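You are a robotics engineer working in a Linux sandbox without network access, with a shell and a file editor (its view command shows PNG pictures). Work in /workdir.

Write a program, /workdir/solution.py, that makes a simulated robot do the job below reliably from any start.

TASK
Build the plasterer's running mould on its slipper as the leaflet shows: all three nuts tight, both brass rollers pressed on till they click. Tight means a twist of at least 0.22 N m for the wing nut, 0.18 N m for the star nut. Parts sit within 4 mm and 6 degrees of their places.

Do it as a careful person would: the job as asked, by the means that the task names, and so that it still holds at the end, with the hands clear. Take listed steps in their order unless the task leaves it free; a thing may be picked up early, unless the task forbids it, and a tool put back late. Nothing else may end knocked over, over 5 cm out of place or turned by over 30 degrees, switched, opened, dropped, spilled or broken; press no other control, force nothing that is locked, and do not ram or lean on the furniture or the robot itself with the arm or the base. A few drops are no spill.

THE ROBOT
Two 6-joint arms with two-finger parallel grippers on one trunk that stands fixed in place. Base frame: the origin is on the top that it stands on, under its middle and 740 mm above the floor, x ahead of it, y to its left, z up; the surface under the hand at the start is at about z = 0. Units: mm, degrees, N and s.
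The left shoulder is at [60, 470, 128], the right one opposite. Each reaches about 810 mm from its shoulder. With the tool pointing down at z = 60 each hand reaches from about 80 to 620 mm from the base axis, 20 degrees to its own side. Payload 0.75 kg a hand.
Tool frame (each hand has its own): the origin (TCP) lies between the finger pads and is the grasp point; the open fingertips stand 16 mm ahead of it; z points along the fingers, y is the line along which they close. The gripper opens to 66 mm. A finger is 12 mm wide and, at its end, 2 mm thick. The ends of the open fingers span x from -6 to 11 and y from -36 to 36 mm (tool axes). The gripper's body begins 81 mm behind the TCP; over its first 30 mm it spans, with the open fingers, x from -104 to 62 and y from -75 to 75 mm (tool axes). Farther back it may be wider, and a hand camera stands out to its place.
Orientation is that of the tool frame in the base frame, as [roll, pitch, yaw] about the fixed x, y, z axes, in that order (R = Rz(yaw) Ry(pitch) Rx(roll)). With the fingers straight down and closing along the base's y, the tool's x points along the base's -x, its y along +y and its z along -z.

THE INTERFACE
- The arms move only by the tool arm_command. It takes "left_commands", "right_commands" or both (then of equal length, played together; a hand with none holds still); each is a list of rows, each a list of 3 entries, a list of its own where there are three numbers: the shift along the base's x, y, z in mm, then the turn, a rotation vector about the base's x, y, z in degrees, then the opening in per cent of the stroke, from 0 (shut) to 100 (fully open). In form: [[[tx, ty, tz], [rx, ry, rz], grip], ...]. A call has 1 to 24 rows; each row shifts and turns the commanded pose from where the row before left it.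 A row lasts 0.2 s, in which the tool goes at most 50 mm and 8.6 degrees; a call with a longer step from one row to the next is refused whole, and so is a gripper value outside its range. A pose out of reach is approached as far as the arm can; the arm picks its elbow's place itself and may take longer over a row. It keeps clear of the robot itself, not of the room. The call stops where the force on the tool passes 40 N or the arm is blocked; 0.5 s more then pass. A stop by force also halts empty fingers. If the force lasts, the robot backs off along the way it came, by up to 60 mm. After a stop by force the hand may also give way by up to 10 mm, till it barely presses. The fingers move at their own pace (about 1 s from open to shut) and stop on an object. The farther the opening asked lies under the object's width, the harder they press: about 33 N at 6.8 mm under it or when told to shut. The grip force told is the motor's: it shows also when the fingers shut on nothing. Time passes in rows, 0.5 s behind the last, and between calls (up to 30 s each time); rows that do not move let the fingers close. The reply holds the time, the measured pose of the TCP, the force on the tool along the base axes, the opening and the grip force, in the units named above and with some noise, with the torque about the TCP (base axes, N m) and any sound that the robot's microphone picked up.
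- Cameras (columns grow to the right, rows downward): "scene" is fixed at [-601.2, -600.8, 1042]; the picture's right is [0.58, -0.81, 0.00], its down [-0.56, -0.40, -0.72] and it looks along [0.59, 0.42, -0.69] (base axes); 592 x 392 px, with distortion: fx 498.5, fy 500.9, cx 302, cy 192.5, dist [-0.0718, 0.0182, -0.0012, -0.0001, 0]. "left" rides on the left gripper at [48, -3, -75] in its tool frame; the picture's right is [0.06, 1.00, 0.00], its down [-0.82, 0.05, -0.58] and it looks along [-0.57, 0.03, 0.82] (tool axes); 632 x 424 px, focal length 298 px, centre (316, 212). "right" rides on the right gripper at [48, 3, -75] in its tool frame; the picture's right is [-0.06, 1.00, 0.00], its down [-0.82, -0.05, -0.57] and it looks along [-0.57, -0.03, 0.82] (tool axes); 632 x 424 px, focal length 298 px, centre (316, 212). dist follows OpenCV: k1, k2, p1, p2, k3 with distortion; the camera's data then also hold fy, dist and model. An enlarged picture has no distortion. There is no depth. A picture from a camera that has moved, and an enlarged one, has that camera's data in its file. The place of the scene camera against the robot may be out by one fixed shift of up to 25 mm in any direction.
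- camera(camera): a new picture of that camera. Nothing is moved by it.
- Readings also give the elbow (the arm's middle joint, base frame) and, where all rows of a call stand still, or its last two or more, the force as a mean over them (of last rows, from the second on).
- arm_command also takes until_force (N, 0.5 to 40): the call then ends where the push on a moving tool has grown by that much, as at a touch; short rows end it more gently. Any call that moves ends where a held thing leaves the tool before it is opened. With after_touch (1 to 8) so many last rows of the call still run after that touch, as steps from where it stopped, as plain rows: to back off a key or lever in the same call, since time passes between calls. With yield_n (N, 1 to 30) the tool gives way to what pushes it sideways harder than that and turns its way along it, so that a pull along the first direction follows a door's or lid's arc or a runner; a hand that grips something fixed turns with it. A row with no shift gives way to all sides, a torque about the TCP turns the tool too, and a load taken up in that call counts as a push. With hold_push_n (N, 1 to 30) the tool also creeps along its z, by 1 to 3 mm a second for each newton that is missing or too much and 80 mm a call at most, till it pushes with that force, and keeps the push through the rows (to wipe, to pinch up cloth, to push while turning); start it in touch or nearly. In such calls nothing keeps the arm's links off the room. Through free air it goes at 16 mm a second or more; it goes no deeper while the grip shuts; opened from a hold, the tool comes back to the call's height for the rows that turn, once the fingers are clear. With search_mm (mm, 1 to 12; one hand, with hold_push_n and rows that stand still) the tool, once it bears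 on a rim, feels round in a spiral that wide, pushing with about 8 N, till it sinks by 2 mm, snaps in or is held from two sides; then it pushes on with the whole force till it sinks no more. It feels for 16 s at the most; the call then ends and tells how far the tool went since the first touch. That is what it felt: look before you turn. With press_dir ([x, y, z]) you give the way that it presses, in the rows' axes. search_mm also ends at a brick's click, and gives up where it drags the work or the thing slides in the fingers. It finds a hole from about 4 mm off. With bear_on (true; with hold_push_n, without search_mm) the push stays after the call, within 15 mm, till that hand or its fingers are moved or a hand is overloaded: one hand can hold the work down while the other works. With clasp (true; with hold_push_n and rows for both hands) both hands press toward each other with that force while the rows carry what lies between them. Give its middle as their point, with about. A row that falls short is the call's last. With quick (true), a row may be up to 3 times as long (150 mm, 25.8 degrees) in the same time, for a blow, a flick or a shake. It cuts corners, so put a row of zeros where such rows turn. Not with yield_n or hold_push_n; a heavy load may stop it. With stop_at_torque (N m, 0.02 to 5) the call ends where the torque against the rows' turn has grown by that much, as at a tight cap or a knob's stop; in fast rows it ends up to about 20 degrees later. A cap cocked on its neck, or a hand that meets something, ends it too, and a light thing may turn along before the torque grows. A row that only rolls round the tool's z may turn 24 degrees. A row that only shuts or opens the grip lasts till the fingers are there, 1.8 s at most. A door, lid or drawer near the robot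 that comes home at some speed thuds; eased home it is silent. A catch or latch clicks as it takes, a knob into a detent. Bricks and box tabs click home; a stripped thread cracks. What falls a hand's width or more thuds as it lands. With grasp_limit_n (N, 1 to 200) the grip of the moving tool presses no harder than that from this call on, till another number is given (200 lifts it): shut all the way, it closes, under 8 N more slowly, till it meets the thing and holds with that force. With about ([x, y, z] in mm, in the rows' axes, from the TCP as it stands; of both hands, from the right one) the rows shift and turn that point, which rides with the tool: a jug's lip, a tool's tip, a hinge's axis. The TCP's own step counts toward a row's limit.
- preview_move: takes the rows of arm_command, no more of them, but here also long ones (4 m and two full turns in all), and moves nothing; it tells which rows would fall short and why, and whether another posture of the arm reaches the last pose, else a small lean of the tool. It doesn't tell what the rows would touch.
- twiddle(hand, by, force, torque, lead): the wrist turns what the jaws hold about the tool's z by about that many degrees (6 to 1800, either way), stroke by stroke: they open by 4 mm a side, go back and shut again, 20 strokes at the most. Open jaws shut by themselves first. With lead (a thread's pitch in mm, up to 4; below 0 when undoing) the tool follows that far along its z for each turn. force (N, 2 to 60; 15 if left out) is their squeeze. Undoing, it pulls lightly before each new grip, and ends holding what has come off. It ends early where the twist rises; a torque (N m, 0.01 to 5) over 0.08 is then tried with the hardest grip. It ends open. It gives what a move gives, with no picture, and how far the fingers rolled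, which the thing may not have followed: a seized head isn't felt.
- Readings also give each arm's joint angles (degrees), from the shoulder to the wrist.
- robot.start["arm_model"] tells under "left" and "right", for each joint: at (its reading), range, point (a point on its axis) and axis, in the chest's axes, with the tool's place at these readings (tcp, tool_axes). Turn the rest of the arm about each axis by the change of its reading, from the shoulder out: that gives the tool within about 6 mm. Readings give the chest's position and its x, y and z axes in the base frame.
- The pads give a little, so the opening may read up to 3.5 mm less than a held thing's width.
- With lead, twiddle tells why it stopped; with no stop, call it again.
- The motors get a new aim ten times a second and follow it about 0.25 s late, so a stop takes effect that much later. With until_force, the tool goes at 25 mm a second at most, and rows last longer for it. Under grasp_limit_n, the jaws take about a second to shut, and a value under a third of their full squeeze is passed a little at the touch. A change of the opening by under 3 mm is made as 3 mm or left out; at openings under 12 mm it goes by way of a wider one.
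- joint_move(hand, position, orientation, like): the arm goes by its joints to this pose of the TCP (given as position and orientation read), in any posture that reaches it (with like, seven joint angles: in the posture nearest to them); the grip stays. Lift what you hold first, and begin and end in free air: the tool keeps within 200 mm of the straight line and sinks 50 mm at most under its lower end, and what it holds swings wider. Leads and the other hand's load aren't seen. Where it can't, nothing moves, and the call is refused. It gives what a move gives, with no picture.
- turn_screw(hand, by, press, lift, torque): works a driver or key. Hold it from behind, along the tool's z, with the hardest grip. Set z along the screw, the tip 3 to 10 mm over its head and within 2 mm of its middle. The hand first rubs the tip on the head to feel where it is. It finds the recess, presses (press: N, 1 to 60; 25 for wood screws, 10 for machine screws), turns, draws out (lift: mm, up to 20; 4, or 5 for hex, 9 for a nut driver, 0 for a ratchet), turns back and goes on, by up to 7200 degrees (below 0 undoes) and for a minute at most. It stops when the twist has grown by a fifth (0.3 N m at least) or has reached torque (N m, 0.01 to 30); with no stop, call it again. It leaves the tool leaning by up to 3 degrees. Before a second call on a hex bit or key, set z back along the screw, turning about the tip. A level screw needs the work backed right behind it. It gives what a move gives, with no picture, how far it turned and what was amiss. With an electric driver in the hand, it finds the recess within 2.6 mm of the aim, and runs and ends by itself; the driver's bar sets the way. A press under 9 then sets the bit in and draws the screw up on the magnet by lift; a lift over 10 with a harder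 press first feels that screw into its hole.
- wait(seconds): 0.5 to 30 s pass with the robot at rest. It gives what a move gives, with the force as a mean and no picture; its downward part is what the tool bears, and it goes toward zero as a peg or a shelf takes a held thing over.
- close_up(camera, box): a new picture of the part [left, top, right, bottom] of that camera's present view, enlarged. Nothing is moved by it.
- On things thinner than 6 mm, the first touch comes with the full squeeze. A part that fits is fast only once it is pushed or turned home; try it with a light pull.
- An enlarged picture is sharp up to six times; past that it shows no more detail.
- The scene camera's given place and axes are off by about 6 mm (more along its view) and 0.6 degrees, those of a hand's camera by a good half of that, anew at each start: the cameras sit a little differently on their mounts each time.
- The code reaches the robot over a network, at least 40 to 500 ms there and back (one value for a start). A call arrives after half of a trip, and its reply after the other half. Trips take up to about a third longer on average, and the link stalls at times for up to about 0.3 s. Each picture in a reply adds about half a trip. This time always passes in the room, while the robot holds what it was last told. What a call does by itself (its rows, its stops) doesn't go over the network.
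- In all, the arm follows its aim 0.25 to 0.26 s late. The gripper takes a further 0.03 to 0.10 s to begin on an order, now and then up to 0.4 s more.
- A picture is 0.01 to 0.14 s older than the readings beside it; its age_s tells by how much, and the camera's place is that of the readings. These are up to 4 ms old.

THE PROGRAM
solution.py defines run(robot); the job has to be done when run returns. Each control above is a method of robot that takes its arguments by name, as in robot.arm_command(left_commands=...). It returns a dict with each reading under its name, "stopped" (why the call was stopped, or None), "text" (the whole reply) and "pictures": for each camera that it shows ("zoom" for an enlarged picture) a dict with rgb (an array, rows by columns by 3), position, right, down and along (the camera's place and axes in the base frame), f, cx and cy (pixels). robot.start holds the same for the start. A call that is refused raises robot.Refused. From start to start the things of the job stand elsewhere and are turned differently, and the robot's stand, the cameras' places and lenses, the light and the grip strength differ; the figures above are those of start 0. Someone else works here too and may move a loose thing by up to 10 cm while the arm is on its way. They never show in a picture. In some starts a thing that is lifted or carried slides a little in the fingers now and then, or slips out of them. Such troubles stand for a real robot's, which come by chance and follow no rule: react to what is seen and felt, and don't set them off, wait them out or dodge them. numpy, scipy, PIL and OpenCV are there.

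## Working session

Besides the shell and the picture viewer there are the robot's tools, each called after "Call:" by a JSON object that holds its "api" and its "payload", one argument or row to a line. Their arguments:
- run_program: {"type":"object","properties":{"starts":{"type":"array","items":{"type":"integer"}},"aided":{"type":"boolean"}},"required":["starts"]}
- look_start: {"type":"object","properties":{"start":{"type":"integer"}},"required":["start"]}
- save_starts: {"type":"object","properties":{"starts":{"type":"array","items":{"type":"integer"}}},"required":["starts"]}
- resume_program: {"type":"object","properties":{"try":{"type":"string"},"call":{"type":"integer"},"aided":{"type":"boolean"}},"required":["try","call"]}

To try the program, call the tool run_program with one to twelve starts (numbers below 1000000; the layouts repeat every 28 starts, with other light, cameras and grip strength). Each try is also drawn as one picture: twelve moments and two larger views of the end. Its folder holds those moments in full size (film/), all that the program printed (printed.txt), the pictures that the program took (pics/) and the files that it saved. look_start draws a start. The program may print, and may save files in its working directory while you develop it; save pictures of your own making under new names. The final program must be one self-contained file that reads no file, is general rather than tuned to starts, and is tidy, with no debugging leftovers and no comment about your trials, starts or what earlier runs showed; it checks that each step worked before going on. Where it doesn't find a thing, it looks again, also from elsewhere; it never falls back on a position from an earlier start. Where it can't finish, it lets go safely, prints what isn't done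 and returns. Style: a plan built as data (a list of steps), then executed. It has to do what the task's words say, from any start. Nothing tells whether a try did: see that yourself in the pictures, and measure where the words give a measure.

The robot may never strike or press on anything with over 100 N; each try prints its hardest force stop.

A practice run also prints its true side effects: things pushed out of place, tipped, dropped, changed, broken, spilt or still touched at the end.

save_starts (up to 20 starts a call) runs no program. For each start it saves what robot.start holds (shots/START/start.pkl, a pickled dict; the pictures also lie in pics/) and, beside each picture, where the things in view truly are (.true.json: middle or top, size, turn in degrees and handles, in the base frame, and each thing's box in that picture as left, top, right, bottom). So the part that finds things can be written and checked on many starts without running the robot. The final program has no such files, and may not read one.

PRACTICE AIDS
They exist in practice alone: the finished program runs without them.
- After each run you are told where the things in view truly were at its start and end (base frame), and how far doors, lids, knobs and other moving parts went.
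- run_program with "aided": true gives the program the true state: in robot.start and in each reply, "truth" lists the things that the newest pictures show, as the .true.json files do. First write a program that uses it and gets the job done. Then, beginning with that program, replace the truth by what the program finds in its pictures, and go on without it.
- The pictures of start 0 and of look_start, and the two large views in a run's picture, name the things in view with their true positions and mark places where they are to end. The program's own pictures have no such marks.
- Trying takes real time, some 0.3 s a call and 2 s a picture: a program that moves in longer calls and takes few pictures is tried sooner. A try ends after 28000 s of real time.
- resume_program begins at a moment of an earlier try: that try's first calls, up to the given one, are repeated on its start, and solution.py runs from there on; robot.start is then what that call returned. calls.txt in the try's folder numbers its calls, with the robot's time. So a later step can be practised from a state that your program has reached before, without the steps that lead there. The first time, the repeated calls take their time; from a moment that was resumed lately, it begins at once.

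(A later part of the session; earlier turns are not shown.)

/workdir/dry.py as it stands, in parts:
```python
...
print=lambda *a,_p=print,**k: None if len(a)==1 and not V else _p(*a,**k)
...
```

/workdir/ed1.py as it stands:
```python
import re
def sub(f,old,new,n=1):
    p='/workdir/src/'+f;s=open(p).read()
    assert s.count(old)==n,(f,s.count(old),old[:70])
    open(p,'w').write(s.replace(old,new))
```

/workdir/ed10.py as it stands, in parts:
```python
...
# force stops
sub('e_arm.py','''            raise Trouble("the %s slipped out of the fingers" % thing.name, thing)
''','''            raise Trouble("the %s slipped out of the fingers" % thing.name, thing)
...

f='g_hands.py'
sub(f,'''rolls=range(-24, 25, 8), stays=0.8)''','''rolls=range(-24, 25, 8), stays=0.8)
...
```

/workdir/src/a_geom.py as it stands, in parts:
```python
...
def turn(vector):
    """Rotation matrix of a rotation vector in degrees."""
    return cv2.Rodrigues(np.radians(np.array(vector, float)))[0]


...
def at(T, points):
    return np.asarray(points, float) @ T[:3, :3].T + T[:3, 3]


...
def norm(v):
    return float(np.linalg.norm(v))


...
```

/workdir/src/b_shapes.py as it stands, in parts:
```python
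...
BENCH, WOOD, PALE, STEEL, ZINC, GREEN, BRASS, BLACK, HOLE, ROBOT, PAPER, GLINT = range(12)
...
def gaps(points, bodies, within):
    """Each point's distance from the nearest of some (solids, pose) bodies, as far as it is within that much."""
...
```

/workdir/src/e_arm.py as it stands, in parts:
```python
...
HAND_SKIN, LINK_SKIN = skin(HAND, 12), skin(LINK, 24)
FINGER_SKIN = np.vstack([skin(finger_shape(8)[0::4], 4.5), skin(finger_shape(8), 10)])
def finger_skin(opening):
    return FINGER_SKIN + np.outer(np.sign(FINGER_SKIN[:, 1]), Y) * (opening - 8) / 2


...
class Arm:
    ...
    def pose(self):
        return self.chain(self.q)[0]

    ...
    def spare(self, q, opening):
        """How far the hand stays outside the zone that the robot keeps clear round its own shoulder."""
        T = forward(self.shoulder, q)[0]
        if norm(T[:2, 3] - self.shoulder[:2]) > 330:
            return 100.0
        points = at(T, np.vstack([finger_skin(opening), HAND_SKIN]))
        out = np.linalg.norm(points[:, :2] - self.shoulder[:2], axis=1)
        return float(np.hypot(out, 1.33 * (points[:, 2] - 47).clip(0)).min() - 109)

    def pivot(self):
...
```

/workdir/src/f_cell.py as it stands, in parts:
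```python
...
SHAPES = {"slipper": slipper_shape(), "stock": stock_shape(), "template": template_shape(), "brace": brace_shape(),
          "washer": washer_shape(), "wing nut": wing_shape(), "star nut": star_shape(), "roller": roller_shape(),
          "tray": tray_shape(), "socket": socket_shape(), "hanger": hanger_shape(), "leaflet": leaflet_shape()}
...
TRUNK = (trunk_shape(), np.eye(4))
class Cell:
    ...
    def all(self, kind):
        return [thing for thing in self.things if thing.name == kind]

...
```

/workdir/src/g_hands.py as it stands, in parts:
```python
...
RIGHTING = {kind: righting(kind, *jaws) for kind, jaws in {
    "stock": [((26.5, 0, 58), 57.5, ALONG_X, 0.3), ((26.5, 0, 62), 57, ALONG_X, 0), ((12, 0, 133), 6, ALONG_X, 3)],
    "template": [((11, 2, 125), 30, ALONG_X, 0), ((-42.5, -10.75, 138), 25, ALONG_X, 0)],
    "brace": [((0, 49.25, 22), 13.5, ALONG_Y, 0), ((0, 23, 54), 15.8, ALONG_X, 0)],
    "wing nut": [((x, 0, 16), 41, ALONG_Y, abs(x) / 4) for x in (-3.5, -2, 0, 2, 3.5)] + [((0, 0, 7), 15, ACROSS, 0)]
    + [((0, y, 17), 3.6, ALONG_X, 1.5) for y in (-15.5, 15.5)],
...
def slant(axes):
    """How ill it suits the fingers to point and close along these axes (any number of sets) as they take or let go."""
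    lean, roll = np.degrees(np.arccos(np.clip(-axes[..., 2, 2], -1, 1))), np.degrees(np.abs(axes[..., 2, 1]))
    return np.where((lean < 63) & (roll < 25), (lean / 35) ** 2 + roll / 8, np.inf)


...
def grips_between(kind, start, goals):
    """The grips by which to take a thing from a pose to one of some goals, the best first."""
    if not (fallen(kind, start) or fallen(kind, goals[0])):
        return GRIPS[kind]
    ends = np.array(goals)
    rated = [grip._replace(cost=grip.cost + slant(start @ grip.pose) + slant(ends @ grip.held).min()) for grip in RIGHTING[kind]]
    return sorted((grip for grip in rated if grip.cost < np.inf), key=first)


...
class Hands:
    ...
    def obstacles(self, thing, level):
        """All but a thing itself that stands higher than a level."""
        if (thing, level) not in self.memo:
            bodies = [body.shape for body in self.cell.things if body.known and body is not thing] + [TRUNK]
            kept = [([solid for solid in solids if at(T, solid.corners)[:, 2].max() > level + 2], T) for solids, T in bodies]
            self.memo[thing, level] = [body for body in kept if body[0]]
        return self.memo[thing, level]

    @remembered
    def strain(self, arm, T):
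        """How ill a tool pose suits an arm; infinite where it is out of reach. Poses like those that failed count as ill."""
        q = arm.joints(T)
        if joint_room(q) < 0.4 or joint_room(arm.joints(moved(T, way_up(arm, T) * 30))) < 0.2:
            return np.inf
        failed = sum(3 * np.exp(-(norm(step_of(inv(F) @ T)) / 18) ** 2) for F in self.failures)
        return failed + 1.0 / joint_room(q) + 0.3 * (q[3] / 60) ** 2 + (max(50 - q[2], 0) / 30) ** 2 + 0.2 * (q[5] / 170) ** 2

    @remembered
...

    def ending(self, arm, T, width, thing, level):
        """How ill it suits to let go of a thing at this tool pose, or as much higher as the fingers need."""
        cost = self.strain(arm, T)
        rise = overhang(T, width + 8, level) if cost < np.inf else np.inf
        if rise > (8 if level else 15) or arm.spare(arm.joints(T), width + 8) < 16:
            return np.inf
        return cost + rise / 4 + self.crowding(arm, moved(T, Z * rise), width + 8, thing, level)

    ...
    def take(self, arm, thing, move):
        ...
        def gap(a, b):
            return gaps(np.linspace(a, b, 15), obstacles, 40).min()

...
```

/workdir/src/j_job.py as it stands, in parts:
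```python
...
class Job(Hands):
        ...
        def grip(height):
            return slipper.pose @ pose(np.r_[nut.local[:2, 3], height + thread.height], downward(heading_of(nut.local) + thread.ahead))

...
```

```bash
cd /workdir && cat > prof.py <<'E'
import cProfile,pstats,sys,signal
class Stop(BaseException): pass
def h(*a): raise Stop()
signal.signal(signal.SIGALRM,h);signal.alarm(int(sys.argv[1]))
sys.argv=sys.argv[2:]
p=cProfile.Profile();p.enable()
try: exec(open(sys.argv[0]).read())
except Stop: pass
p.disable();pstats.Stats(p).sort_stats('cumtime').print_stats(28)
E
(V=1 python3 prof.py 80 dry2.py roller 1 0 2>&1 | cut -c1-170 | grep -v '^$' | head -60) & (V=1 python3 dry2.py template 1 2 2>&1 | cut -c1-200 | head -30); wait
```

```text
shift left star nut [289.71 290.     0.02] cost 4.082364817966625 [   7.93   -4.58   28.52  -36.44 -136.    -13.26] 47.08166809361936
   off [ 0. -0. -0. -0.  0.  0.] False
in hand star nut True 30 [-0. -0.  0. -0. -0. -0.]
   aligned 0 [ 0. -0.  3.  0.  0.  0.]
   lower [-0.   0.  -1.5  0.   0.   0. ]
shift left roller [349.85 230.     0.02] cost 4.311755952314034 [   8.19   -2.98   17.63  -25.06 -142.14   -8.14] 37.16913064800583
   off [-0.  0. -0.  0. -0. -0.] False
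in hand roller True 24 [ 0. -0.  0.  0.  0. -0.]
   aligned 0 [-0.  0.  3.  0.  0.  0.]
   lower [ 0.   0.  -1.5  0.   0.   0. ]
fit template (left): the left hand can't get at the template
TROUBLE the left hand can't get at the template
fit template (left): the left hand can't get at the template
TROUBLE the left hand can't get at the template
fit template (left): the left hand can't get at the template
TROUBLE the left hand can't get at the template
fit template (left): the left hand can't get at the template
TROUBLE the left hand can't get at the template
fit template (left): the left hand can't get at the template
TROUBLE the left hand can't get at the template
fit template (left): the left hand can't get at the template
TROUBLE the left hand can't get at the template
fit template (left): the left hand can't get at the template
TROUBLE the left hand can't get at the template
fit template (left): the left hand can't get at the template
TROUBLE the left hand can't get at the template
fit template (left): the left hand can't get at the template
TROUBLE the left hand can't get at the template
fit template (left): the left hand can't get at the template
TROUBLE the left hand can't get at the template
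fit roller (right): the right hand can't get at the roller
TROUBLE the right hand can't get at the roller
fit roller (right): the right hand can't get at the roller
TROUBLE the right hand can't get at the roller
         44127771 function calls (44102220 primitive calls) in 79.977 seconds
   Ordered by: cumulative time
   List reduced from 2431 to 28 due to restriction <28>
   ncalls  tottime  percall  cumtime  percall filename:lineno(function)
        3    0.001    0.000  130.187   43.396 <string>:2172(fit)
        6    0.001    0.000   94.227   15.705 <string>:2047(pass_on)
        1    0.000    0.000   79.999   79.999 <string>:2309(attempt)
       75    0.079    0.001   77.228    1.030 <string>:1711(best_move)
        3    0.000    0.000   76.966   25.655 <string>:2088(within_reach)
   185442    0.432    0.000   58.371    0.000 <string>:1635(lookup)
     7592    0.119    0.000   55.320    0.007 <string>:1677(crowding)
     6868    0.184    0.000   43.173    0.006 <string>:1010(room)
    21845   18.073    0.001   36.997    0.002 <string>:332(gaps)
    20604    0.032    0.000   31.539    0.002 <string>:1017(<genexpr>)
82256/72802    0.051    0.000   25.197    0.000 {built-in method builtins.min}
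   104874    0.142    0.000   20.184    0.000 <string>:1727(<genexpr>)
   101955    0.191    0.000   20.042    0.000 <string>:1703(ending)
  1581397   18.156    0.000   18.156    0.000 {method 'reduce' of 'numpy.ufunc' objects}
   324328    0.127    0.000   14.775    0.000 {method 'all' of 'numpy.ndarray' objects}
   121811    2.029    0.000   13.421    0.000 <string>:760(spare)
   133212    0.430    0.000   11.020    0.000 <string>:739(joints)
1858223/1858222    1.542    0.000    9.616    0.000 <string>:16(turn)
   133216    2.349    0.000    8.937    0.000 <string>:126(inverse)
   149304    2.457    0.000    8.839    0.000 <string>:113(forward)
  1858222    7.547    0.000    7.547    0.000 {Rodrigues}
       58    0.000    0.000    6.293    0.108 <string>:1737(choose)
       36    0.000    0.000    6.138    0.170 <string>:2035(move_to)
    24078    0.092    0.000    6.047    0.000 <string>:1612(way_up)
    27451    0.239    0.000    5.768    0.000 <string>:752(links)
       10    0.001    0.000    5.328    0.533 <string>:2060(open_up)
    34317    0.017    0.000    4.591    0.000 <string>:1021(<genexpr>)
```

```bash
cd /workdir && cat src/f_scout.py
```

```text
# ---------------------------------------------------------------- finding things

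# Mean and scatter of the tints by which stuffs are told apart at first sight, and the stuffs that look alike.
HUES = {BENCH: ((0.16, -0.28, 5.1), (0.05, 0.08, 0.3)), WOOD: ((0.42, -0.36, 4.6), (0.09, 0.1, 0.45)),
        STEEL: ((0.04, -0.07, 5.0), (0.08, 0.09, 0.45)), GREEN: ((-0.14, -0.18, 4.6), (0.06, 0.07, 0.6)),
        BRASS: ((0.27, -0.85, 4.8), (0.2, 0.3, 0.6)), BLACK: ((0.06, -0.05, 3.7), (0.07, 0.08, 0.6))}
ALIKE = np.array([BENCH, WOOD, WOOD, STEEL, STEEL, GREEN, BRASS, BLACK, BLACK, BLACK, STEEL, STEEL])
LOOKS = {"slipper": (WOOD,), "tray": (GREEN,), "leaflet": (STEEL,), "stock": (WOOD, GREEN), "template": (STEEL, GREEN),
         "brace": (WOOD,), "star nut": (BLACK, STEEL), "roller": (BRASS,), "washer": (STEEL,), "wing nut": (STEEL,)}
HOLDERS = {"stock": ("socket", 22.0), "template": ("hanger", 14.0)}
SYMMETRY = {"washer": 10, "roller": 10, "wing nut": 180, "star nut": 60}
PEGS = np.array([(-28.0, 40.0, 18.0), (-28.0, -40.0, 18.0)])
WORKSPACE = np.array([(-70.0, -520.0), (550.0, 520.0)])
MIRRORING, ROUND = ("washer", "wing nut"), ("washer", "roller")
GLOSS = {"washer": 1.0, "wing nut": 1.0, "roller": 0.55}
# The turns from upright with which things come to rest after a fall.
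LIES = {kind: np.array([turn(spin) for spin in [0 * Z] + {
    "stock": [90 * X, -90 * X], "template": [90 * X, -81 * X], "brace": [94 * Y, -94 * Y, -90 * X], "wing nut": [90 * Y, 114 * Y, 42 * X],
    "star nut": [90 * X, 67 * X, 180 * X], "roller": [90 * X, 180 * X]}.get(kind, [])]) for kind in LOOKS}
FACING = ("slipper", "tray", "leaflet")
# Poses of the left hand, above all things, to look round from: x, y, z, heading and lean. The right one's mirror them.
FIRST_VIEWS = [(260, 280, 310, 180, -5), (270, 200, 310, -110, 0), (250, 300, 310, -35, -10)]
VIEW_RANGE = (160, 90, 310, -180, -30), (380, 340, 330, 180, 10)
SPOTS = np.array([(x, y, 10.0) for x in range(-50, 441, 20) for y in range(-420, 421, 20)])
ANYWHERE = (150, 150, 0.1, 0.05, 0.05, 40)


def in_workspace(points):
    return ((points[..., :2] > WORKSPACE[0]) & (points[..., :2] < WORKSPACE[1])).all(-1)


def allowed(kind, places, headings):
    """Whether a thing may stand so: within the robot's workspace, and the large ones facing it."""
    return in_workspace(places) & (np.abs(wrap(headings)) < (60 if kind in FACING else 181))


def over(body, points):
    """Whether points are over the board that a tray or slipper is."""
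    return (np.abs(at(inv(body.pose), points))[..., :2] < body.solids[0].high[:2]).all(-1)


def likeness(tint, stuffs):
    """For each pixel, the chance that it shows one of these stuffs."""
    odds = {stuff: (1 + (((tint - mean) / scatter) ** 2).sum(-1) / 8) ** -5.5 / np.prod(scatter)
            for stuff, (mean, scatter) in HUES.items()}
    return sum(odds[stuff] for stuff in stuffs) / sum(odds.values())


def strangeness(tint, expected):
    """For each pixel, how unlike it is to the others that should show the same stuff; 0 to 1."""
    usual = np.zeros_like(tint)
    for stuff in np.unique(expected):
        usual[expected == stuff] = np.median(tint[expected == stuff], 0)
    return 1 - np.exp(-(((tint - usual) / (0.12, 0.12, 0.55)) ** 2).sum(-1))


def spread_out(points, count):
    """So many of some points, each as far as can be from those before."""
    chosen, far = [], np.linalg.norm(points - points.mean(0), axis=1)
    for _ in range(count):
        chosen.append(points[far.argmax()])
        far = np.minimum(far if len(chosen) > 1 else np.inf, np.linalg.norm(points - chosen[-1], axis=1))
    return np.array(chosen)


CELL, CORNERS = 3.0, {kind: spread_out(np.vstack([SKINS[kind]] + [solid.corners for solid in SHAPES[kind]]), 80) for kind in LOOKS}


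def pins_down(T, found):
    """Whether a match leaves a thing in a pose no way to slide on its support."""
    ways = block_diag(T[:2, :3], T[2, :3])
    planar = ways @ found.weight @ ways.T + np.diag((1e-4, 1e-4, 1e-2))
    return np.linalg.eigvalsh(np.linalg.inv(planar)[:2, :2]).max() < 0.7 ** 2


def gape(picture, camera, body):
    """From -1 to 1: how much darker than its rim a hole looks that a small thing turns to a camera; 0 if it turns none."""
    (solids, T), eye = body, camera[:3, 3]
    for hole in [solid for solid in solids if solid.stuff == HOLE]:
        rings = at(T, hole.middle + np.multiply.outer((0.5, 1.6), hole.corners - hole.middle))
        if (cast([body], eye, unit(rings[0] - eye))[2] == HOLE).all():
            inner, outer = np.median(tints(sample(picture.smooth, picture.project(camera, rings)[0]))[..., 2], 1)
            return float(np.clip((outer - inner - 0.1) / 0.3, -1, 1))
    return 0.0


def borrowed(picture, camera, body, others):
    """The share of a body's edges that lie where the others would show an edge anyway."""
    edges = Outline(picture, camera, body, others, 6.0)
    sides = [cast(others, camera[:3, 3], picture.rays(camera, edges.pixels + step * edges.across)) for step in (-4, 4)]
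    (_, _, near, near_normal), (_, _, far, far_normal) = sides
    return ((near != far) | ((near_normal * far_normal).sum(1) < 0.6)).sum() / max(len(near), 1)


class Scout:
    """Finding the things whose places aren't known."""

    def __init__(self, cell):
        self.cell, self.credit = cell, dict.fromkeys(cell.things, 0)
        self.chances = {thing: np.ones(len(SPOTS)) for thing in cell.things}
        self.relief = None

    def missing(self, kinds=LOOKS):
        return [thing for kind in kinds for thing in self.cell.all(kind) if not thing.placed]

    def sought(self):
        """The missing things that can be looked for: small ones only once all that they may lie on is known."""
        return [thing for thing in self.missing() if thing.name not in SYMMETRY or len(self.supports(thing.name)) == 2]

    def odds(self, thing):
        """How likely a missing thing is to be at each spot."""
        tray, odds = self.cell.one("tray"), self.chances[thing]
        if thing.name in MIRRORING and tray.known:
            odds = odds * (1 + 100 * over(tray, SPOTS))
        return odds / odds.sum()

    def supports(self, kind):
        return [body for body in map(self.cell.one, ("tray", "slipper")) if body.known and kind in SYMMETRY]

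    def map_relief(self):
        """Note how high the known things stand over each cell of the workspace."""
        cells = np.stack(np.meshgrid(*(np.arange(*ends, CELL) + CELL / 2 for ends in WORKSPACE.T), [0.0], indexing="ij"), -1)
        eye = np.r_[WORKSPACE.mean(0), 1e5]
        bodies = [thing.shape for thing in self.cell.things if thing.known and not isinstance(thing.parent, Arm)]
        heights = (1 - cast(bodies, eye, cells.reshape(-1, 3) - eye)[0].clip(0, 1)) * eye[2]
        self.relief = cv2.erode(heights.reshape(cells.shape[:2]), np.ones((3, 3)))

    def stances(self, thing, places):
        """The poses in which a thing rests at some (x, y, heading, lie). A washer may sit on a peg or lean against it."""
        kind, T = thing.name, np.tile(np.eye(4), (len(places), 1, 1))
        T[:, :3, :3] = Rotation.from_rotvec(places[:, 2:3] * Z, degrees=True).as_matrix() @ LIES[kind][places[:, 3].astype(int)]
        T[:, :2, 3], T[:, 2, 3] = places[:, :2], HOLDERS.get(kind, (None, 0.0))[1]
        if thing.upset:
            points = CORNERS[kind] @ T[:, :3, :3].transpose(0, 2, 1) + T[:, None, :3, 3]
            cells = ((points[..., :2] - WORKSPACE[0]) // CELL).astype(int).clip(0, np.subtract(self.relief.shape, 1))
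            T[:, 2, 3] += (self.relief[cells[..., 0], cells[..., 1]] - points[..., 2]).max(1)
        for body in self.supports(kind):
            T[over(body, T[:, :3, 3]) & (not thing.upset or kind == "washer"), 2, 3] = body.solids[0].high[2]
            for peg in at(body.pose, PEGS) if (kind, body.name) == ("washer", "tray") else ():
                away = (T[:, :3, 3] - peg) * (1, 1, 0)
                far = np.linalg.norm(away, axis=1)
                leans = far < 17.6
                tilt = np.interp(far[leans], (11.5, 13.5, 15.1, 17.6), (38, 33, 30, 26.4))
                T[leans, :3, :3] = Rotation.from_rotvec(np.cross(Z, unit(away[leans])) * tilt[:, None], degrees=True).as_matrix()
                T[leans, :3, 3] += unit(away[leans]) * (11.5 - far[leans, None]).clip(0) + np.outer(11.25 * np.sin(np.radians(tilt)), Z)
                T[far < 6] = pose(peg)
        return T

    def propose(self, picture, arm, thing, stride=3):
        """Places where a thing would best account for colours that nothing known accounts for: (score, place, pose)."""
        cell, camera, rng, kind = self.cell, arm.camera.pose, self.cell.rng, thing.name
        grid = np.stack(np.meshgrid(*(np.arange(1, n, stride) for n in picture.size)), -1)
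        rays = picture.rays(camera, grid.reshape(-1, 2))
        depth, which, stuff, normal = cast(cell.around(arm) + [arm.fingers.shape], camera[:3, 3], rays)
        robot = cv2.dilate(np.uint8(stuff == ROBOT).reshape(grid.shape[:2]), np.ones((5, 5))).ravel() > 0
        looks = LOOKS[kind][:1] if thing.upset and kind in HOLDERS else LOOKS[kind]
        tint, explained = tints(picture.smooth[1::stride, 1::stride]).reshape(-1, 3), np.isin(ALIKE[stuff], looks) | robot
        if thing.upset and looks == (WOOD,):
            faces = np.unique(np.c_[which, np.round(normal)], axis=0, return_inverse=True)[1].ravel()
            explained &= robot | (strangeness(tint, faces) < 0.3)
        own = 0 if kind in MIRRORING else np.clip(1.6 * likeness(tint, looks) - 0.1, 0, 1)
        own = np.minimum(own + GLOSS.get(kind, 0) * strangeness(tint, stuff), 1)
        ground = picture.on_level(camera, grid.reshape(-1, 2), 0)
        explained |= (stuff == BENCH) & ~in_workspace(ground)
        value, own = (2 * own - 1) * ~explained, own * np.where(explained, 0.3, 1.0)
        holder, foot = (None, 0.0) if thing.upset else HOLDERS.get(kind, (None, 0.0))
        points = SKINS[kind] if holder is None else np.vstack([SKINS[kind], SKINS[holder]])
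        points, size = spread_out(points, 60), np.ptp(points, axis=0).max()
        points += unit(points.mean(0) - points) * min(size / 25, 5)
        circle = np.array([turn(Z * a)[:2, 0] for a in range(0, 360, 20)])

        def rate(places):
            T = self.stances(thing, places)
            pixels, far = picture.project(camera, points @ T[:, :3, :3].transpose(0, 2, 1) + T[:, None, :3, 3])
            middle = pixels.mean(1, keepdims=True)
            halo = middle + 1.3 * np.abs(pixels - middle).max((1, 2), keepdims=True) * circle
            within, round_it = ((p.clip(0, picture.size - 3) / stride).astype(int) @ (1, grid.shape[1]) for p in (pixels, halo))
            shown = picture.holds(pixels) * (far < depth[within] + 8) * (far > 20)
            score = (value[within] * shown).mean(1) - own[round_it].mean(1) * (1.0 if size < 60 else 0.3)
            return score * allowed(kind, places, places[:, 2]) * (shown.mean(1) > (0.25 if kind == "leaflet" else 0.4))

        seeds, best = np.flatnonzero((value > 0.3) & (rays[:, 2] < -0.15)), []
        solid = [body.shape for body in cell.things if body.known] + [TRUNK]
        for lie, axes in enumerate(LIES[kind][:None if thing.upset else 1] if len(seeds) else ()):
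            chosen, headings = rng.choice(seeds, 40000), rng.uniform(-180, 180, 40000)
            offsets = Rotation.from_rotvec(np.outer(headings, Z), degrees=True).apply(rng.choice(points @ axes.T, len(chosen)))
            heights = offsets[:, 2] + foot + (8 * (kind in SYMMETRY) + 30 * thing.upset) * rng.random(len(chosen))
            spots = camera[:3, 3] + rays[chosen] * ((heights - camera[2, 3]) / rays[chosen, 2])[:, None] - offsets
            places = np.c_[spots[:, :2], headings, 0 * headings + lie][allowed(kind, spots, headings)][:5000]
            if not len(places):
                continue
            period = SYMMETRY[kind] if kind in SYMMETRY and abs(axes[2, 2]) > 0.99 else 360
            places = places[np.argsort(-rate(places))]
            bins = np.floor(places / (size / 3, size / 3, 360 if period < 360 else 45, 1))
            places = places[np.sort(np.unique(bins, axis=0, return_index=True)[1])[:60]]
            for reach in (1.0, 0.7, 0.5, 0.3, 0.2, 0.1):
                trials = places[:, None] + rng.normal(size=(len(places), 16, 4)) * (size / 8, size / 8, 20, 0) * reach
                trials[:, 0] = places
                scores = rate(trials.reshape(-1, 4)).reshape(-1, 16)
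                places = trials[np.arange(len(places)), scores.argmax(1)]
            for score, place, T in sorted(zip(scores.max(1), places, self.stances(thing, places)), key=lambda entry: -entry[0]):
                like = any(other[3] == lie and norm(T[:3, 3] - U[:3, 3]) < size / 4 and abs(wrap(place[2] - other[2], period)) < 35
                           for _, other, U in best)
                if score > 0.05 and not like and (gaps(at(T, points), solid, 1) < -2).mean() < 0.15:
                    best.append((score, place, T))
        return sorted(best, key=lambda entry: -entry[0])

    def suppose(self, thing, T, play):
        """Note a thing as resting somewhere near this pose, in its holder if it has one; it may be propped up by some play."""
        if thing.name in HOLDERS and not thing.upset:
            holder = self.cell.one(HOLDERS[thing.name][0])
            holder.put(None, T, ANYWHERE)
            thing.put(holder, T, (0.7, 0.7, 0.5, 0.5, 0.5, 0.7))
            return
        spreads = np.array(ANYWHERE)
        if play or tilt_of(T) > 5:
            spreads[2:5] = max(play, 1), max(2 * play, 3), max(2 * play, 3)
        if thing.name in ROUND and abs(T[2, 2]) > 0.7:
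            spreads[5] = 0.5
        thing.put(None, T, spreads, pose(at(T, SKINS[thing.name].mean(0)) if play else T[:3, 3]))

    def try_at(self, picture, arm, thing, T, lie, play):
        """Match a thing near a pose without noting anything; gives the pose tried last, the match and its spread."""
        size = np.ptp(SKINS[thing.name], axis=0).max()
        for narrow in (1.0, 0.4):
            self.suppose(thing, T, play)
            ray, up = unit(at(inv(T), arm.camera.pose[:3, 3])), T[2, :3]
            hint = block_diag((np.eye(3) - np.outer(ray, ray)) / (2 + size / 25) ** 2, np.outer(up, up) / (15 if size < 60 else 7) ** 2)
            found, spread = self.cell.measure(picture, arm, thing, hint=hint / narrow ** 2, more=thing.parent.solids if thing.parent else ())
            for body in [thing.parent, thing][thing.parent is None:]:
                body.lose()
            if narrow < 1 or found is None or found.quality < 0.4 or found.count < 30:
                return T, found, spread
            seen = picture.project(arm.camera.pose, at(T, found.step[:3]))[0]
            heading = heading_of(T @ nudge(found.step) @ pose(axes=LIES[thing.name][lie].T))
            again = np.r_[picture.on_level(arm.camera.pose, seen, T[2, 3])[:2], heading, lie]
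            T = T @ nudge(found.step) if play else self.stances(thing, again[None])[0]

    def spot(self, picture, arm, thing):
        """Look for a thing in a picture and note it if it is clearly there. Gives the (score, pose) that looked likely."""
        def apart(T):
            return all(norm((T - twin.pose)[:3, 3]) > 16 for twin in self.cell.all(thing.name) if twin.known)

        kind, last, trials, tried = thing.name, thing.pose, [], []
        if thing.upset:
            self.map_relief()
            trials = [(T, 0, 5) for T in [last] + [self.cell.one(holder).pose for holder in HOLDERS.get(kind, ())[:1]]]
        likely = [entry for entry in self.propose(picture, arm, thing) if apart(entry[2])]
        likely = [entry for entry in likely[:20 if thing.upset else 6] if entry[0] > 0.5 * likely[0][0]]
        trials += [(T, int(place[3]), play) for _, place, T in likely for play in (0, 5)[:1 + thing.upset]]
        for T, lie, play in trials:
            T, found, spread = self.try_at(picture, arm, thing, T, lie, play)
            log('   spot', thing.name, 'lie', lie, play, step_of(T), found and 'q %.2f n %d' % (found.quality, found.count), found and found.step)
            if found is not None and found.count >= (35 if kind in SYMMETRY else 80) and pins_down(T, found):
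                U, quality = T @ nudge(found.step), found.quality - 2 / found.count - play / 100
                if kind in SYMMETRY:
                    sunk = gaps(at(U, CORNERS[kind]), self.cell.around(arm), 1) < -6
                    quality += 0.25 * gape(picture, arm.camera.pose, (thing.solids, U)) - (sunk.mean() > 0.12)
                elif thing.upset:
                    quality -= max(borrowed(picture, arm.camera.pose, (thing.solids, U), self.cell.backdrop(arm, thing)) - 0.15, 0)
                if apart(U) and allowed(kind, T[:2, 3], heading_of(T)):
                    tried.append((quality, len(tried), U, T, play, found, spread))
        thing.local = last
        if tried:
            quality, _, U, T, play, found, spread = max(tried)
            turned = [np.degrees(norm((V - U)[:3, 2])) if kind in SYMMETRY else norm(turn_of(V[:3, :3].T @ U[:3, :3])) for _, _, V, *_ in tried]
            rivals = [other + (0.05 if kind in SYMMETRY else 0.12) for (other, _, V, *_), angle in zip(tried, turned)
                      if angle > 35 and (kind not in PAIRED or thing.upset and norm((V - U)[:3, 3]) < 40)]
            self.tried = tried
            if quality > max([0.6 if kind == "tray" else 0.63 if thing.upset else 0.7] + rivals):
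                self.suppose(thing, T, play)
                self.cell.belief.learn(thing, arm.camera, spread, found)
                self.credit[thing] = 0
                log('   FOUND', thing.name, step_of(thing.pose))
        return [(score, T) for score, _, T in likely]

    def shown(self, arm, T, picture):
        """For each spot, the chance that a thing there is made out in such a picture from this tool pose."""
        camera = T @ arm.camera.local
        pixels, depth = picture.project(camera, SPOTS)
        away = SPOTS - camera[:3, 3]
        far = np.linalg.norm(away, axis=1)
        bodies = [thing.shape for thing in self.cell.things if thing.known] + [TRUNK, (arm.fingers.solids, T)]
        clear = cast(bodies, camera[:3, 3], unit(away))[0] > far - 30
        return picture.holds(pixels, 25) * (depth > 20) * clear * np.minimum(0.6 * picture.f / far, 0.8)

    def search(self, picture, arm):
        """Fit the known things in a picture, drop those that it belies, and look for the missing ones.
        Gives the places, the likeliest first, where a small one may be."""
        for thing in [thing for kind in LOOKS for thing in self.cell.all(kind) if thing.known]:
            self.credit[thing] += {True: 2, None: 0, False: -1}[self.cell.fit(picture, arm, thing)]
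            if self.credit[thing] < -1 and thing.parent is not self.cell.one("slipper") and thing is not arm.load:
                self.lose(thing)
        hints, missed = [], set()
        for thing in self.missing():
            if thing.name not in missed and thing in self.sought():
                likely = self.spot(picture, arm, thing)
                if not thing.known:
                    missed.add(thing.name)
                    nearness = [np.linalg.norm(SPOTS - T[:3, 3], axis=1) < 30 for _, T in likely]
                    hints += [(score * self.odds(thing)[near].sum(), T[:3, 3]) for (score, T), near in zip(likely, nearness)
                              if thing.name in SYMMETRY and score > (0.15 if thing.name == "roller" else 0.3)]
        shown = self.shown(arm, arm.pose, picture)
        for thing in self.missing(missed):
            self.chances[thing] *= 1 - shown
        return [place for _, place in sorted(hints, key=lambda hint: -hint[0])]

    def lose(self, thing):
        """Note that a thing isn't where it was, though likely not far off."""
        log('LOST', thing.name, step_of(thing.pose))
        self.chances[thing] = 1 + 200 * np.exp(-(np.linalg.norm((SPOTS - thing.pose[:3, 3])[:, :2], axis=1) / 90) ** 2)
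        thing.lose()

    def scan(self, arm, T):
        """Search a hand's whole view from a pose, and enlarged parts of it where small things may be."""
        cell, tray, enlarged = self.cell, self.cell.one("tray"), []
        cell.park(cell.other(arm))
        if arm.load is None and arm.grip < OPEN:
            arm.set_grip(OPEN)
        cell.travel(arm, T)
        arm.pause(2)
        picture = arm.snap()
        hints = self.search(picture, arm)
        if tray.known and self.missing(MIRRORING):
            hints.insert(0, tray.pose[:3, 3])
        for place in hints:
            wanted = any(thing.name in SYMMETRY for thing in self.sought()) and len(enlarged) < 3
            shown = picture.holds(picture.project(arm.camera.pose, place)[0], 10)
            if wanted and shown and all(norm(place - other) > 55 for other in enlarged):
                enlarged.append(place)
                self.search(arm.snap(cell.frame(arm, place + np.vstack([np.eye(3), -np.eye(3)]) * (70, 70, 20))), arm)

    @staticmethod
    def view(arm, x, y, z, heading, lean):
        return pose((x, y * arm.sign, z), downward(heading * arm.sign, lean))

    def find(self, kinds=LOOKS, views=14):
        """Look round, each time from where the most is to be hoped for, till no thing of these kinds is missing."""
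        cell = self.cell
        for count in range(views):
            if not self.missing(kinds):
                break
            for thing in self.missing(kinds):
                thing.upset |= count > 5 and thing.name in LOOSE
            odds = sum(self.odds(thing) for thing in self.sought())
            poses = [(arm, self.view(arm, *view)) for arm in cell.arms for view in cell.rng.uniform(*VIEW_RANGE, (30, 5))]
            poses = [(arm, T) for arm, T in poses if joint_room(arm.joints(T)) > 3]
            self.scan(*max(poses, key=lambda view: odds @ self.shown(*view, view[0].view) * (0.8 if cell.parked(view[0]) else 1)))

    def survey(self):
        """Find all things, from several sides even if fewer would do, since that also shows the arms' errors."""
        cell = self.cell
        for arm in cell.arms:
            arm.line(moved(arm.pose, Z * max(310 - arm.pose[2, 3], 0)), 25)
        for arm in (cell.right, cell.left):
            for view in FIRST_VIEWS:
                self.scan(arm, self.view(arm, *view))
        self.find()
```

```bash
cd /workdir && cat src/b_shapes.py
```

```text
# ---------------------------------------------------------------- the things' shapes

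BENCH, WOOD, PALE, STEEL, ZINC, GREEN, BRASS, BLACK, HOLE, ROBOT, PAPER, GLINT = range(12)
BLUNT, SHARP, LIDS = range(3)


class Solid:
    """A convex solid between two rings of corners. It shows no edges, all, or only those of its lids."""

    def __init__(self, low, high, stuff, sharp=SHARP):
        low, high = np.array(low, float), np.array(high, float)
        n = len(low)
        self.corners = np.vstack([low, high])
        self.stuff, self.sharp = stuff, sharp
        self.middle = self.corners.mean(0)
        self.low, self.high = self.corners.min(0), self.corners.max(0)
        self.radius = np.linalg.norm(self.corners - self.middle, axis=1).max()
        low2, high2 = np.roll(low, -1, 0), np.roll(high, -1, 0)
        normals = unit(np.vstack([np.cross(low, low2).sum(0), np.cross(high, high2).sum(0),
                                  np.cross(high2 - low, high - low2)]))
        spots = np.vstack([low.mean(0), high.mean(0), (low + low2 + high + high2) / 4])
        self.normals = normals * np.sign(((spots - self.middle) * normals).sum(1))[:, None]
        self.offsets = (self.normals * spots).sum(1)
        i = np.arange(n)
        j = (i + 1) % n
        self.ends = np.vstack([np.c_[i, j], np.c_[i + n, j + n], np.c_[j, j + n]])
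        self.faces = np.vstack([np.c_[0 * i, i + 2], np.c_[0 * i + 1, i + 2], np.c_[i + 2, j + 2]])
        self.creased = (self.normals[self.faces[:, 0]] * self.normals[self.faces[:, 1]]).sum(1) < 0.6

    def hit(self, eye, rays):
        """How far along each ray it is met (inf where missed), and on which face."""
        towards = rays @ self.normals.T
        towards[np.abs(towards) < 1e-9] = 1e-9
        t = (self.offsets - self.normals @ eye) / towards
        entering = np.where(towards < 0, t, -np.inf)
        face, near = entering.argmax(1), entering.max(1)
        met = (near < np.where(towards > 0, t, np.inf).min(1)) & (near > 0)
        return np.where(met, near, np.inf), face


def prism(outline, axis, low, high, stuff, sharp=SHARP):
    return Solid(np.insert(np.array(outline, float), axis, low, 1),
                 np.insert(np.array(outline, float), axis, high, 1), stuff, sharp)


def box(xs, ys, zs, stuff, sharp=SHARP):
    return prism([(xs[0], ys[0]), (xs[1], ys[0]), (xs[1], ys[1]), (xs[0], ys[1])], 2, *zs, stuff, sharp)


def post(x, y, zs, radius, stuff, top_radius=None, sides=20, sharp=SHARP):
    a = np.arange(sides) * 2 * np.pi / sides
    ring = np.c_[np.cos(a), np.sin(a), 0 * a] * (1 + 3.3 / sides ** 2)
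    return Solid(ring * radius + (x, y, zs[0]), ring * (top_radius or radius) + (x, y, zs[1]), stuff, sharp)


def disc(x, y, z, radius, stuff=HOLE):
    """A patch on a face: a dark hole, or bare metal that glints."""
    return post(x, y, (z - 0.02, z + 0.02), radius, stuff, sharp=LIDS)


def pin(x, y, zs, radius, stuff, chamfer=1.3):
    neck = zs[1] - chamfer
    return [post(x, y, (zs[0], neck), radius, stuff, sharp=BLUNT),
            post(x, y, (neck, zs[1]), radius, stuff, radius - chamfer, sharp=BLUNT),
            disc(x, y, zs[1], radius - chamfer, GLINT if stuff == STEEL else stuff)]


def profile(levels, back, ys, stuff):
    """A plate with a straight back edge; levels are (z, x) points up its moulded front edge."""
    return [prism([(x0, z0), (back, z0), (back, z1), (x1, z1)], 1, *ys, stuff)
            for (z0, x0), (z1, x1) in zip(levels, levels[1:]) if z1 > z0]


def slipper_shape(L=140, W=58, H=22, mx=25.4, my=9.4, mc=0, sx=42, sy=107, sr=4, sh=53, dy=43.8, dr=4, dh=38, px=-50,
                  py=115, pr=4, ph=34.5):
    solids = [box((-W, W), (-L, L), (0, H), WOOD), box((mc - mx, mc + mx), (-my, my), (H - 0.02, H + 0.02), HOLE, LIDS)]
    for s in (1, -1):
        solids += pin(sx, s * sy, (H, sh), sr, STEEL, 0.95) + pin(sx, s * dy, (H, dh), dr, PALE)
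        solids += pin(px, s * py, (H, ph), pr, STEEL)
    return solids


def stock_shape(L=55, T=9, H=124.5, sx=12, sr=3.0, sh=140, tx=25, td=18, a=17.2, b=-36, c=27.5, d=82.3, e=102.3):
    levels = [(0, -L), (a, -L), (a, b), (c, b), (29, -26), (36, -14), (48, -5), (61, -1), (d, 0), (d, -14),
              (93, -17), (101, -27), (e, -37), (e, -L), (H, -L)]
    return (profile(levels, L, (-T, T), WOOD) + [box((-tx, tx), (-T, T), (2 - td, 0), WOOD), box((2 - tx, tx - 2), (2 - T, T - 2), (-td, 2 - td), WOOD, BLUNT)]
            + pin(sx, 0, (H, sh), sr, STEEL, 0.9))


def template_shape(f=-55, k=26, y0=-12, y1=-9.5, z0=0, H=126, tb=-30, th=149, fx=-4, fy=9, hx=12, hr=4, d=79.7, e=99.5,
                   ft=2.5):
    levels = [(z0, f), (16, f), (16, -40), (26, -40), (28, -28), (34, -17), (46, -8), (60, -4), (d, -3), (d, -17),
              (91, -21), (98, -29), (e, -39), (e, f), (H, f)]
    return (profile(levels, k, (y0, y1), ZINC) + [box((f, tb), (y0, y1), (H, th), ZINC),
            box((fx, k), (y1, fy), (H - ft, H), ZINC), disc(hx, 0, H, hr)])


def brace_shape(L=56, W=14, F=11.6, T=7.9, H=95, U=42.5, a=-15.6, b=3.6, c=68, d=94.9, h1=22.1, h2=-41.1, hr=4.5):
    return [box((-W, W), (-L, L), (0, F), WOOD), box((-T, T), (U, L), (F, H), WOOD),
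            prism([(a, F), (b, F), (U, c), (U, d)], 0, -T, T, WOOD), disc(0, h1, F, hr), disc(0, h2, F, hr)]


def washer_shape(r=11.25, h=5, hr=5.0):
    return [post(0, 0, (0, h), r, STEEL, sides=24, sharp=LIDS), disc(0, 0, h, hr, GLINT), disc(0, 0, 0, hr, GLINT)]


def wing_shape(r=7.94, rb=7.74, h=11.1, hr=4.3, t=1.9, w=21.07, top=22.8, a=12.6, b=19.24, c=18.63, d=13.74, e=21.8, f=0.8, g=11.5, w2=20.87):
    outline = np.array([(6.6, f), (w2, d), (w, c), (b, top), (a, e), (6.6, g)])
    return [post(0, 0, (0, h), rb, STEEL, r, sides=24), disc(0, 0, h, hr, GLINT)] + [
        prism(outline * (s, 1), 0, -t, t, STEEL) for s in (1, -1)]


def star_shape(r=7.7, neck=14.5, h=17.0, t=27.3, top=29.0, c=11.25, l=5.75, core=14.35, k=14.5):
    knob = [post(c * np.cos(a), c * np.sin(a), (h, t), l, BLACK, sides=14) for a in np.radians(np.arange(0, 360, 60))]
    knob += [post(0, 0, (h, t), core, BLACK)]
    rims = [solid.corners[len(solid.corners) // 2:] for solid in knob]
    return (knob + [Solid(rim, rim * (k / 17, k / 17, top / t), BLACK) for rim in rims]
            + [post(0, 0, (0, neck), r, BLACK), post(0, 0, (neck, h), r, BLACK, core), disc(0, 0, 0, 4.0)])


def roller_shape(r=12, h=15.8, top=17.8, tr=8):
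    return [post(0, 0, (0, h), r, BRASS, sides=28), post(0, 0, (h, top), r, BRASS, tr, sides=28), disc(0, 0, 0, 4.6)]


def tray_shape(W=60, L=75, H=8, px=-28, py=40, pr=7.5, ph=18, qr=3, qh=24):
    solids = [box((-W, W), (-L, L), (0, H), GREEN)]
    for s in (1, -1):
        solids += [post(px, s * py, (H, ph), pr, GREEN, sharp=BLUNT)] + pin(px, s * py, (ph, qh), qr, STEEL)
    return solids


def socket_shape():
    """The block that the stock stands in, in the stock's frame."""
    return [box((-60, 60), (-30, 30), (-22, 0), GREEN)]


def hanger_shape():
    """The stand that the template hangs on, in the template's frame."""
    return [box((-30, 50), (-30, 30), (-14, -6), GREEN), box((-60, 32.6), (-22, -6), (-14, -1.5), GREEN),
            box((-4, 26), (-9, 9), (-6, 123.5), GREEN)] + pin(12, 0, (123.5, 133), 2.7, STEEL)


def leaflet_shape():
    return [prism([(-96, 0), (-93, 0), (60, 263), (57, 265)], 1, -210, 210, PAPER),
            prism([(-93, 0), (96, 0), (60, 263)], 1, -205, 205, PAPER, BLUNT)]


def trunk_shape():
    solids = [post(0, 0, (0, 80), 48, ROBOT, sides=12, sharp=BLUNT), post(-8, 0, (80, 700), 28, ROBOT, sides=8, sharp=BLUNT)]
    for y in (470, -470):
        solids += [post(60, y, (0, 14), 104, ROBOT, sides=8, sharp=BLUNT),
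                   post(60, y, (14, 150), 58, ROBOT, sides=12, sharp=BLUNT),
                   box((-125, 0), (y - 45, y + 45), (0, 75), ROBOT, BLUNT)]
    return solids


def finger_shape(opening):
    """Both fingers in the tool's frame."""
    solids = []
    for side in (1, -1):
        rings = [[(x, side * (opening / 2 + y), z) for x, y in ((x0, y0), (x1, y0), (x1, y1), (x0, y1))]
                 for x0, x1, y0, y1, z in ((-1.84, 8.15, 0, 1.37, 15.5), (-20.2, 18.35, 5.1, 23.5, -35),
                                           (-24, 27, 4, 27, -43), (-28, 30, 4, 28, -58), (-22, 22, 4, 24, -78))]
        solids += [Solid(a, b, ROBOT, BLUNT if k else SHARP) for k, (a, b) in enumerate(zip(rings, rings[1:]))]
    return solids


HAND = [box((-30, 30), (-75, 75), (-104, -78), ROBOT, BLUNT), box((28, 63), (-18, 18), (-100, -66), ROBOT, BLUNT),
        prism([(-30, -112), (-72, -92), (-104, -104), (-98, -142), (-30, -140)], 1, -24, 24, ROBOT, BLUNT),
        box((-30, 30), (-30, 30), (-225, -104), ROBOT, BLUNT)]
LINK = [box((-25, 320), (-27, 27), (-27, 27), ROBOT, BLUNT)]


def skin(solids, spacing):
    """Points all over the surfaces of some solids."""
    def divide(a, b):
        return np.linspace(a, b, int(np.linalg.norm(b - a, axis=-1).max() / spacing) + 2)

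    points = []
    for solid in solids:
        rings = solid.corners.reshape(2, -1, 3)
        rims = np.concatenate([divide(rings[:, k - 1], rings[:, k])[1:] for k in range(rings.shape[1])])
        middles = rings.mean(1)
        points += [divide(rims[:, 0], rims[:, 1])] + [divide(rims[:, k], 0 * rims[:, k] + middles[k]) for k in (0, 1)]
    points = np.vstack([p.reshape(-1, 3) for p in points])
    return points[np.unique(np.floor(points / (0.5 * spacing)), axis=0, return_index=True)[1]]


def gaps(points, bodies, within):
    """Each point's distance from the nearest of some (solids, pose) bodies, as far as it is within that much."""
    gap = np.full(len(points), float(within))
    for solids, T in bodies:
        local = (points - T[:3, 3]) @ T[:3, :3]
        low, high = np.array([solid.low for solid in solids]), np.array([solid.high for solid in solids])
        close = np.flatnonzero(((local > low.min(0) - within) & (local < high.max(0) + within)).all(1))
        if not len(close):
            continue
        local = local[close]
        for k in np.flatnonzero(((local.max(0) > low - within) & (local.min(0) < high + within)).all(1)):
            boxed = np.sqrt((np.maximum(np.maximum(low[k] - local, local - high[k]), 0) ** 2).sum(1))
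            near = np.flatnonzero(boxed < within)
            if len(near) and solids[k].stuff not in (HOLE, GLINT):
                planes = (local[near] @ solids[k].normals.T - solids[k].offsets).max(1)
                gap[close[near]] = np.minimum(gap[close[near]], np.where(planes > 0, np.maximum(planes, boxed[near]), planes))
    return gap
```

```bash
cd /workdir && cp -r src old/src_036c && cat > ed11.py <<'E'
from ed1 import sub
sub('b_shapes.py','''    gap = np.full(len(points), float(within))
    for solids, T in bodies:
        local = (points - T[:3, 3]) @ T[:3, :3]
        low, high = np.array([solid.low for solid in solids]), np.array([solid.high for solid in solids])
        close = np.flatnonzero(((local > low.min(0) - within) & (local < high.max(0) + within)).all(1))
        if not len(close):
            continue
        local = local[close]
        for k in np.flatnonzero(((local.max(0) > low - within) & (local.min(0) < high + within)).all(1)):
            boxed = np.sqrt((np.maximum(np.maximum(low[k] - local, local - high[k]), 0) ** 2).sum(1))
            near = np.flatnonzero(boxed < within)
            if len(near) and solids[k].stuff not in (HOLE, GLINT):
                planes = (local[near] @ solids[k].normals.T - solids[k].offsets).max(1)
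                gap[close[near]] = np.minimum(gap[close[near]], np.where(planes > 0, np.maximum(planes, boxed[near]), planes))
    return gap
''','''    gap, columns = np.full(len(points), float(within)), np.ascontiguousarray(points.T)
    if not len(points):
        return gap
    middle, half = (columns.max(1) + columns.min(1)) / 2, np.ptp(columns, axis=1) / 2
    for solids, T in bodies:
        low, high = np.array([solid.low for solid in solids]), np.array([solid.high for solid in solids])
        centre, reach = (middle - T[:3, 3]) @ T[:3, :3], half @ np.abs(T[:3, :3]) + within
        touched = np.flatnonzero(((centre + reach > low) & (centre - reach < high)).all(1))
        if not len(touched):
            continue
        local, low, high = T[:3, :3].T @ (columns - T[:3, 3:]), low[touched, :, None], high[touched, :, None]
        close = np.flatnonzero(((local > low.min(0) - within) & (local < high.max(0) + within)).all(0))
        local = np.take(local, close, 1)
        for solid, below, above in zip([solids[k] for k in touched], low, high) if len(close) else ():
            boxed = np.sqrt((np.maximum(np.maximum(below - local, local - above), 0) ** 2).sum(0))
            near = np.flatnonzero(boxed < within)
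            if len(near) and solid.stuff not in (HOLE, GLINT):
                planes = (solid.normals @ np.take(local, near, 1) - solid.offsets[:, None]).max(0)
                gap[close[near]] = np.minimum(gap[close[near]], np.where(planes > 0, np.maximum(planes, boxed[near]), planes))
    return gap
''')
sub('g_hands.py','''    def ending(self, arm, T, width''','''    @remembered
    def ending(self, arm, T, width''')
sub('g_hands.py','''    rated = [grip._replace(cost=grip.cost + slant(start @ grip.pose) + slant(ends @ grip.held).min()) for grip in RIGHTING[kind]]
    return sorted((grip for grip in rated if grip.cost < np.inf), key=first)
''','''    poses = np.array([grip.pose for grip in RIGHTING[kind]])
    costs = slant(start @ poses) + slant(np.array(goals)[:, None] @ poses).min(0)
    return sorted((grip._replace(cost=grip.cost + cost) for grip, cost in zip(RIGHTING[kind], costs) if cost < np.inf), key=first)
''')
sub('g_hands.py','''    ends = np.array(goals)
''','')
sub('e_arm.py','''        points = at(T, np.vstack([finger_skin(opening), HAND_SKIN]))
        out = np.linalg.norm(points[:, :2] - self.shoulder[:2], axis=1)
        return float(np.hypot(out, 1.33 * (points[:, 2] - 47).clip(0)).min() - 109)
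''','''        x, y, z = T[:3, :3] @ np.vstack([finger_skin(opening), HAND_SKIN]).T + (T[:3, 3] - np.r_[self.shoulder[:2], 47])[:, None]
        return float(np.sqrt((x ** 2 + y ** 2 + (1.33 * z.clip(0)) ** 2).min()) - 109)
''')
E
python3 ed11.py && cat > t60.py <<'E'
exec(open('off.py').read())
import time
s=open('old/src_036c/b_shapes.py').read();exec(s[s.index('def gaps('):].replace('def gaps','def gaps0'))
r=np.random.default_rng(0);bodies=[(SHAPES[k],pose(r.uniform(0,300,3),turn(r.normal(size=3)*40))) for k in SHAPES]+[TRUNK]
t=[0,0];e=0
for i in range(200):
    P=at(pose(r.uniform(0,400,3),turn(r.normal(size=3)*60)),np.vstack([HAND_SKIN]*4));w=r.uniform(1,25)
    a=time.time();g=gaps(P,bodies,w);b=time.time();g0=gaps0(P,bodies,w);c=time.time();t[0]+=b-a;t[1]+=c-b;e=max(e,abs(g-g0).max())
print(t,e,len(HAND_SKIN),len(FINGER_SKIN),len(LINK_SKIN))
E
python3 t60.py; V=1 python3 prof.py 80 dry2.py roller 1 0 2>&1 | cut -c1-170 | grep -v '^$' | head -50
```

```text
[0.08534860610961914, 0.3830537796020508] 0 1095 1418 320
fit roller (right): the right hand can't get at the roller
TROUBLE the right hand can't get at the roller
fit roller (right): the right hand can't get at the roller
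TROUBLE the right hand can't get at the roller
fit roller (right): the right hand can't get at the roller
TROUBLE the right hand can't get at the roller
fit roller (right): the right hand can't get at the roller
TROUBLE the right hand can't get at the roller
fit roller (right): the right hand can't get at the roller
TROUBLE the right hand can't get at the roller
fit roller (right): the right hand can't get at the roller
TROUBLE the right hand can't get at the roller
fit roller (right): the right hand can't get at the roller
TROUBLE the right hand can't get at the roller
         78241717 function calls (78191372 primitive calls) in 79.971 seconds
   Ordered by: cumulative time
   List reduced from 2433 to 28 due to restriction <28>
   ncalls  tottime  percall  cumtime  percall filename:lineno(function)
        8    0.004    0.001  149.136   18.642 <string>:2177(fit)
        1    0.000    0.000   79.999   79.999 <string>:2314(attempt)
      201    0.178    0.001   78.925    0.393 <string>:1716(best_move)
        8    0.000    0.000   77.018    9.627 <string>:2093(within_reach)
       15    0.003    0.000   70.827    4.722 <string>:2052(pass_on)
346651/337604    0.810    0.000   68.325    0.000 <string>:1639(lookup)
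    19124    0.281    0.000   58.276    0.003 <string>:1681(crowding)
    17199    0.436    0.000   37.668    0.002 <string>:1014(room)
    53965    9.966    0.000   17.877    0.000 <string>:332(gaps)
190960/166997    0.111    0.000   17.743    0.000 {built-in method builtins.min}
   153249    2.441    0.000   16.499    0.000 <string>:765(spare)
   181739    0.612    0.000   15.375    0.000 <string>:744(joints)
    68775    0.577    0.000   14.213    0.000 <string>:757(links)
  2605566    2.215    0.000   13.652    0.000 <string>:16(turn)
   222076    3.682    0.000   13.243    0.000 <string>:113(forward)
    63156    0.230    0.000   12.839    0.000 <string>:1616(way_up)
    51597    0.085    0.000   12.621    0.000 <string>:1021(<genexpr>)
   181742    3.275    0.000   12.405    0.000 <string>:126(inverse)
  2605566   10.679    0.000   10.679    0.000 {Rodrigues}
   289252    0.363    0.000   10.648    0.000 <string>:1732(<genexpr>)
    34425    1.897    0.000   10.537    0.000 <string>:1622(span)
     6981    0.012    0.000    9.113    0.001 <string>:1707(ending)
    85972    0.040    0.000    7.654    0.000 <string>:1025(<genexpr>)
      157    0.001    0.000    6.279    0.040 <string>:1742(choose)
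       99    0.000    0.000    6.248    0.063 <string>:2040(move_to)
       28    0.002    0.000    6.159    0.220 <string>:2065(open_up)
    16808    0.078    0.000    4.993    0.000 <string>:1672(strain)
    68825    0.213    0.000    4.776    0.000 <string>:736(chain)
```

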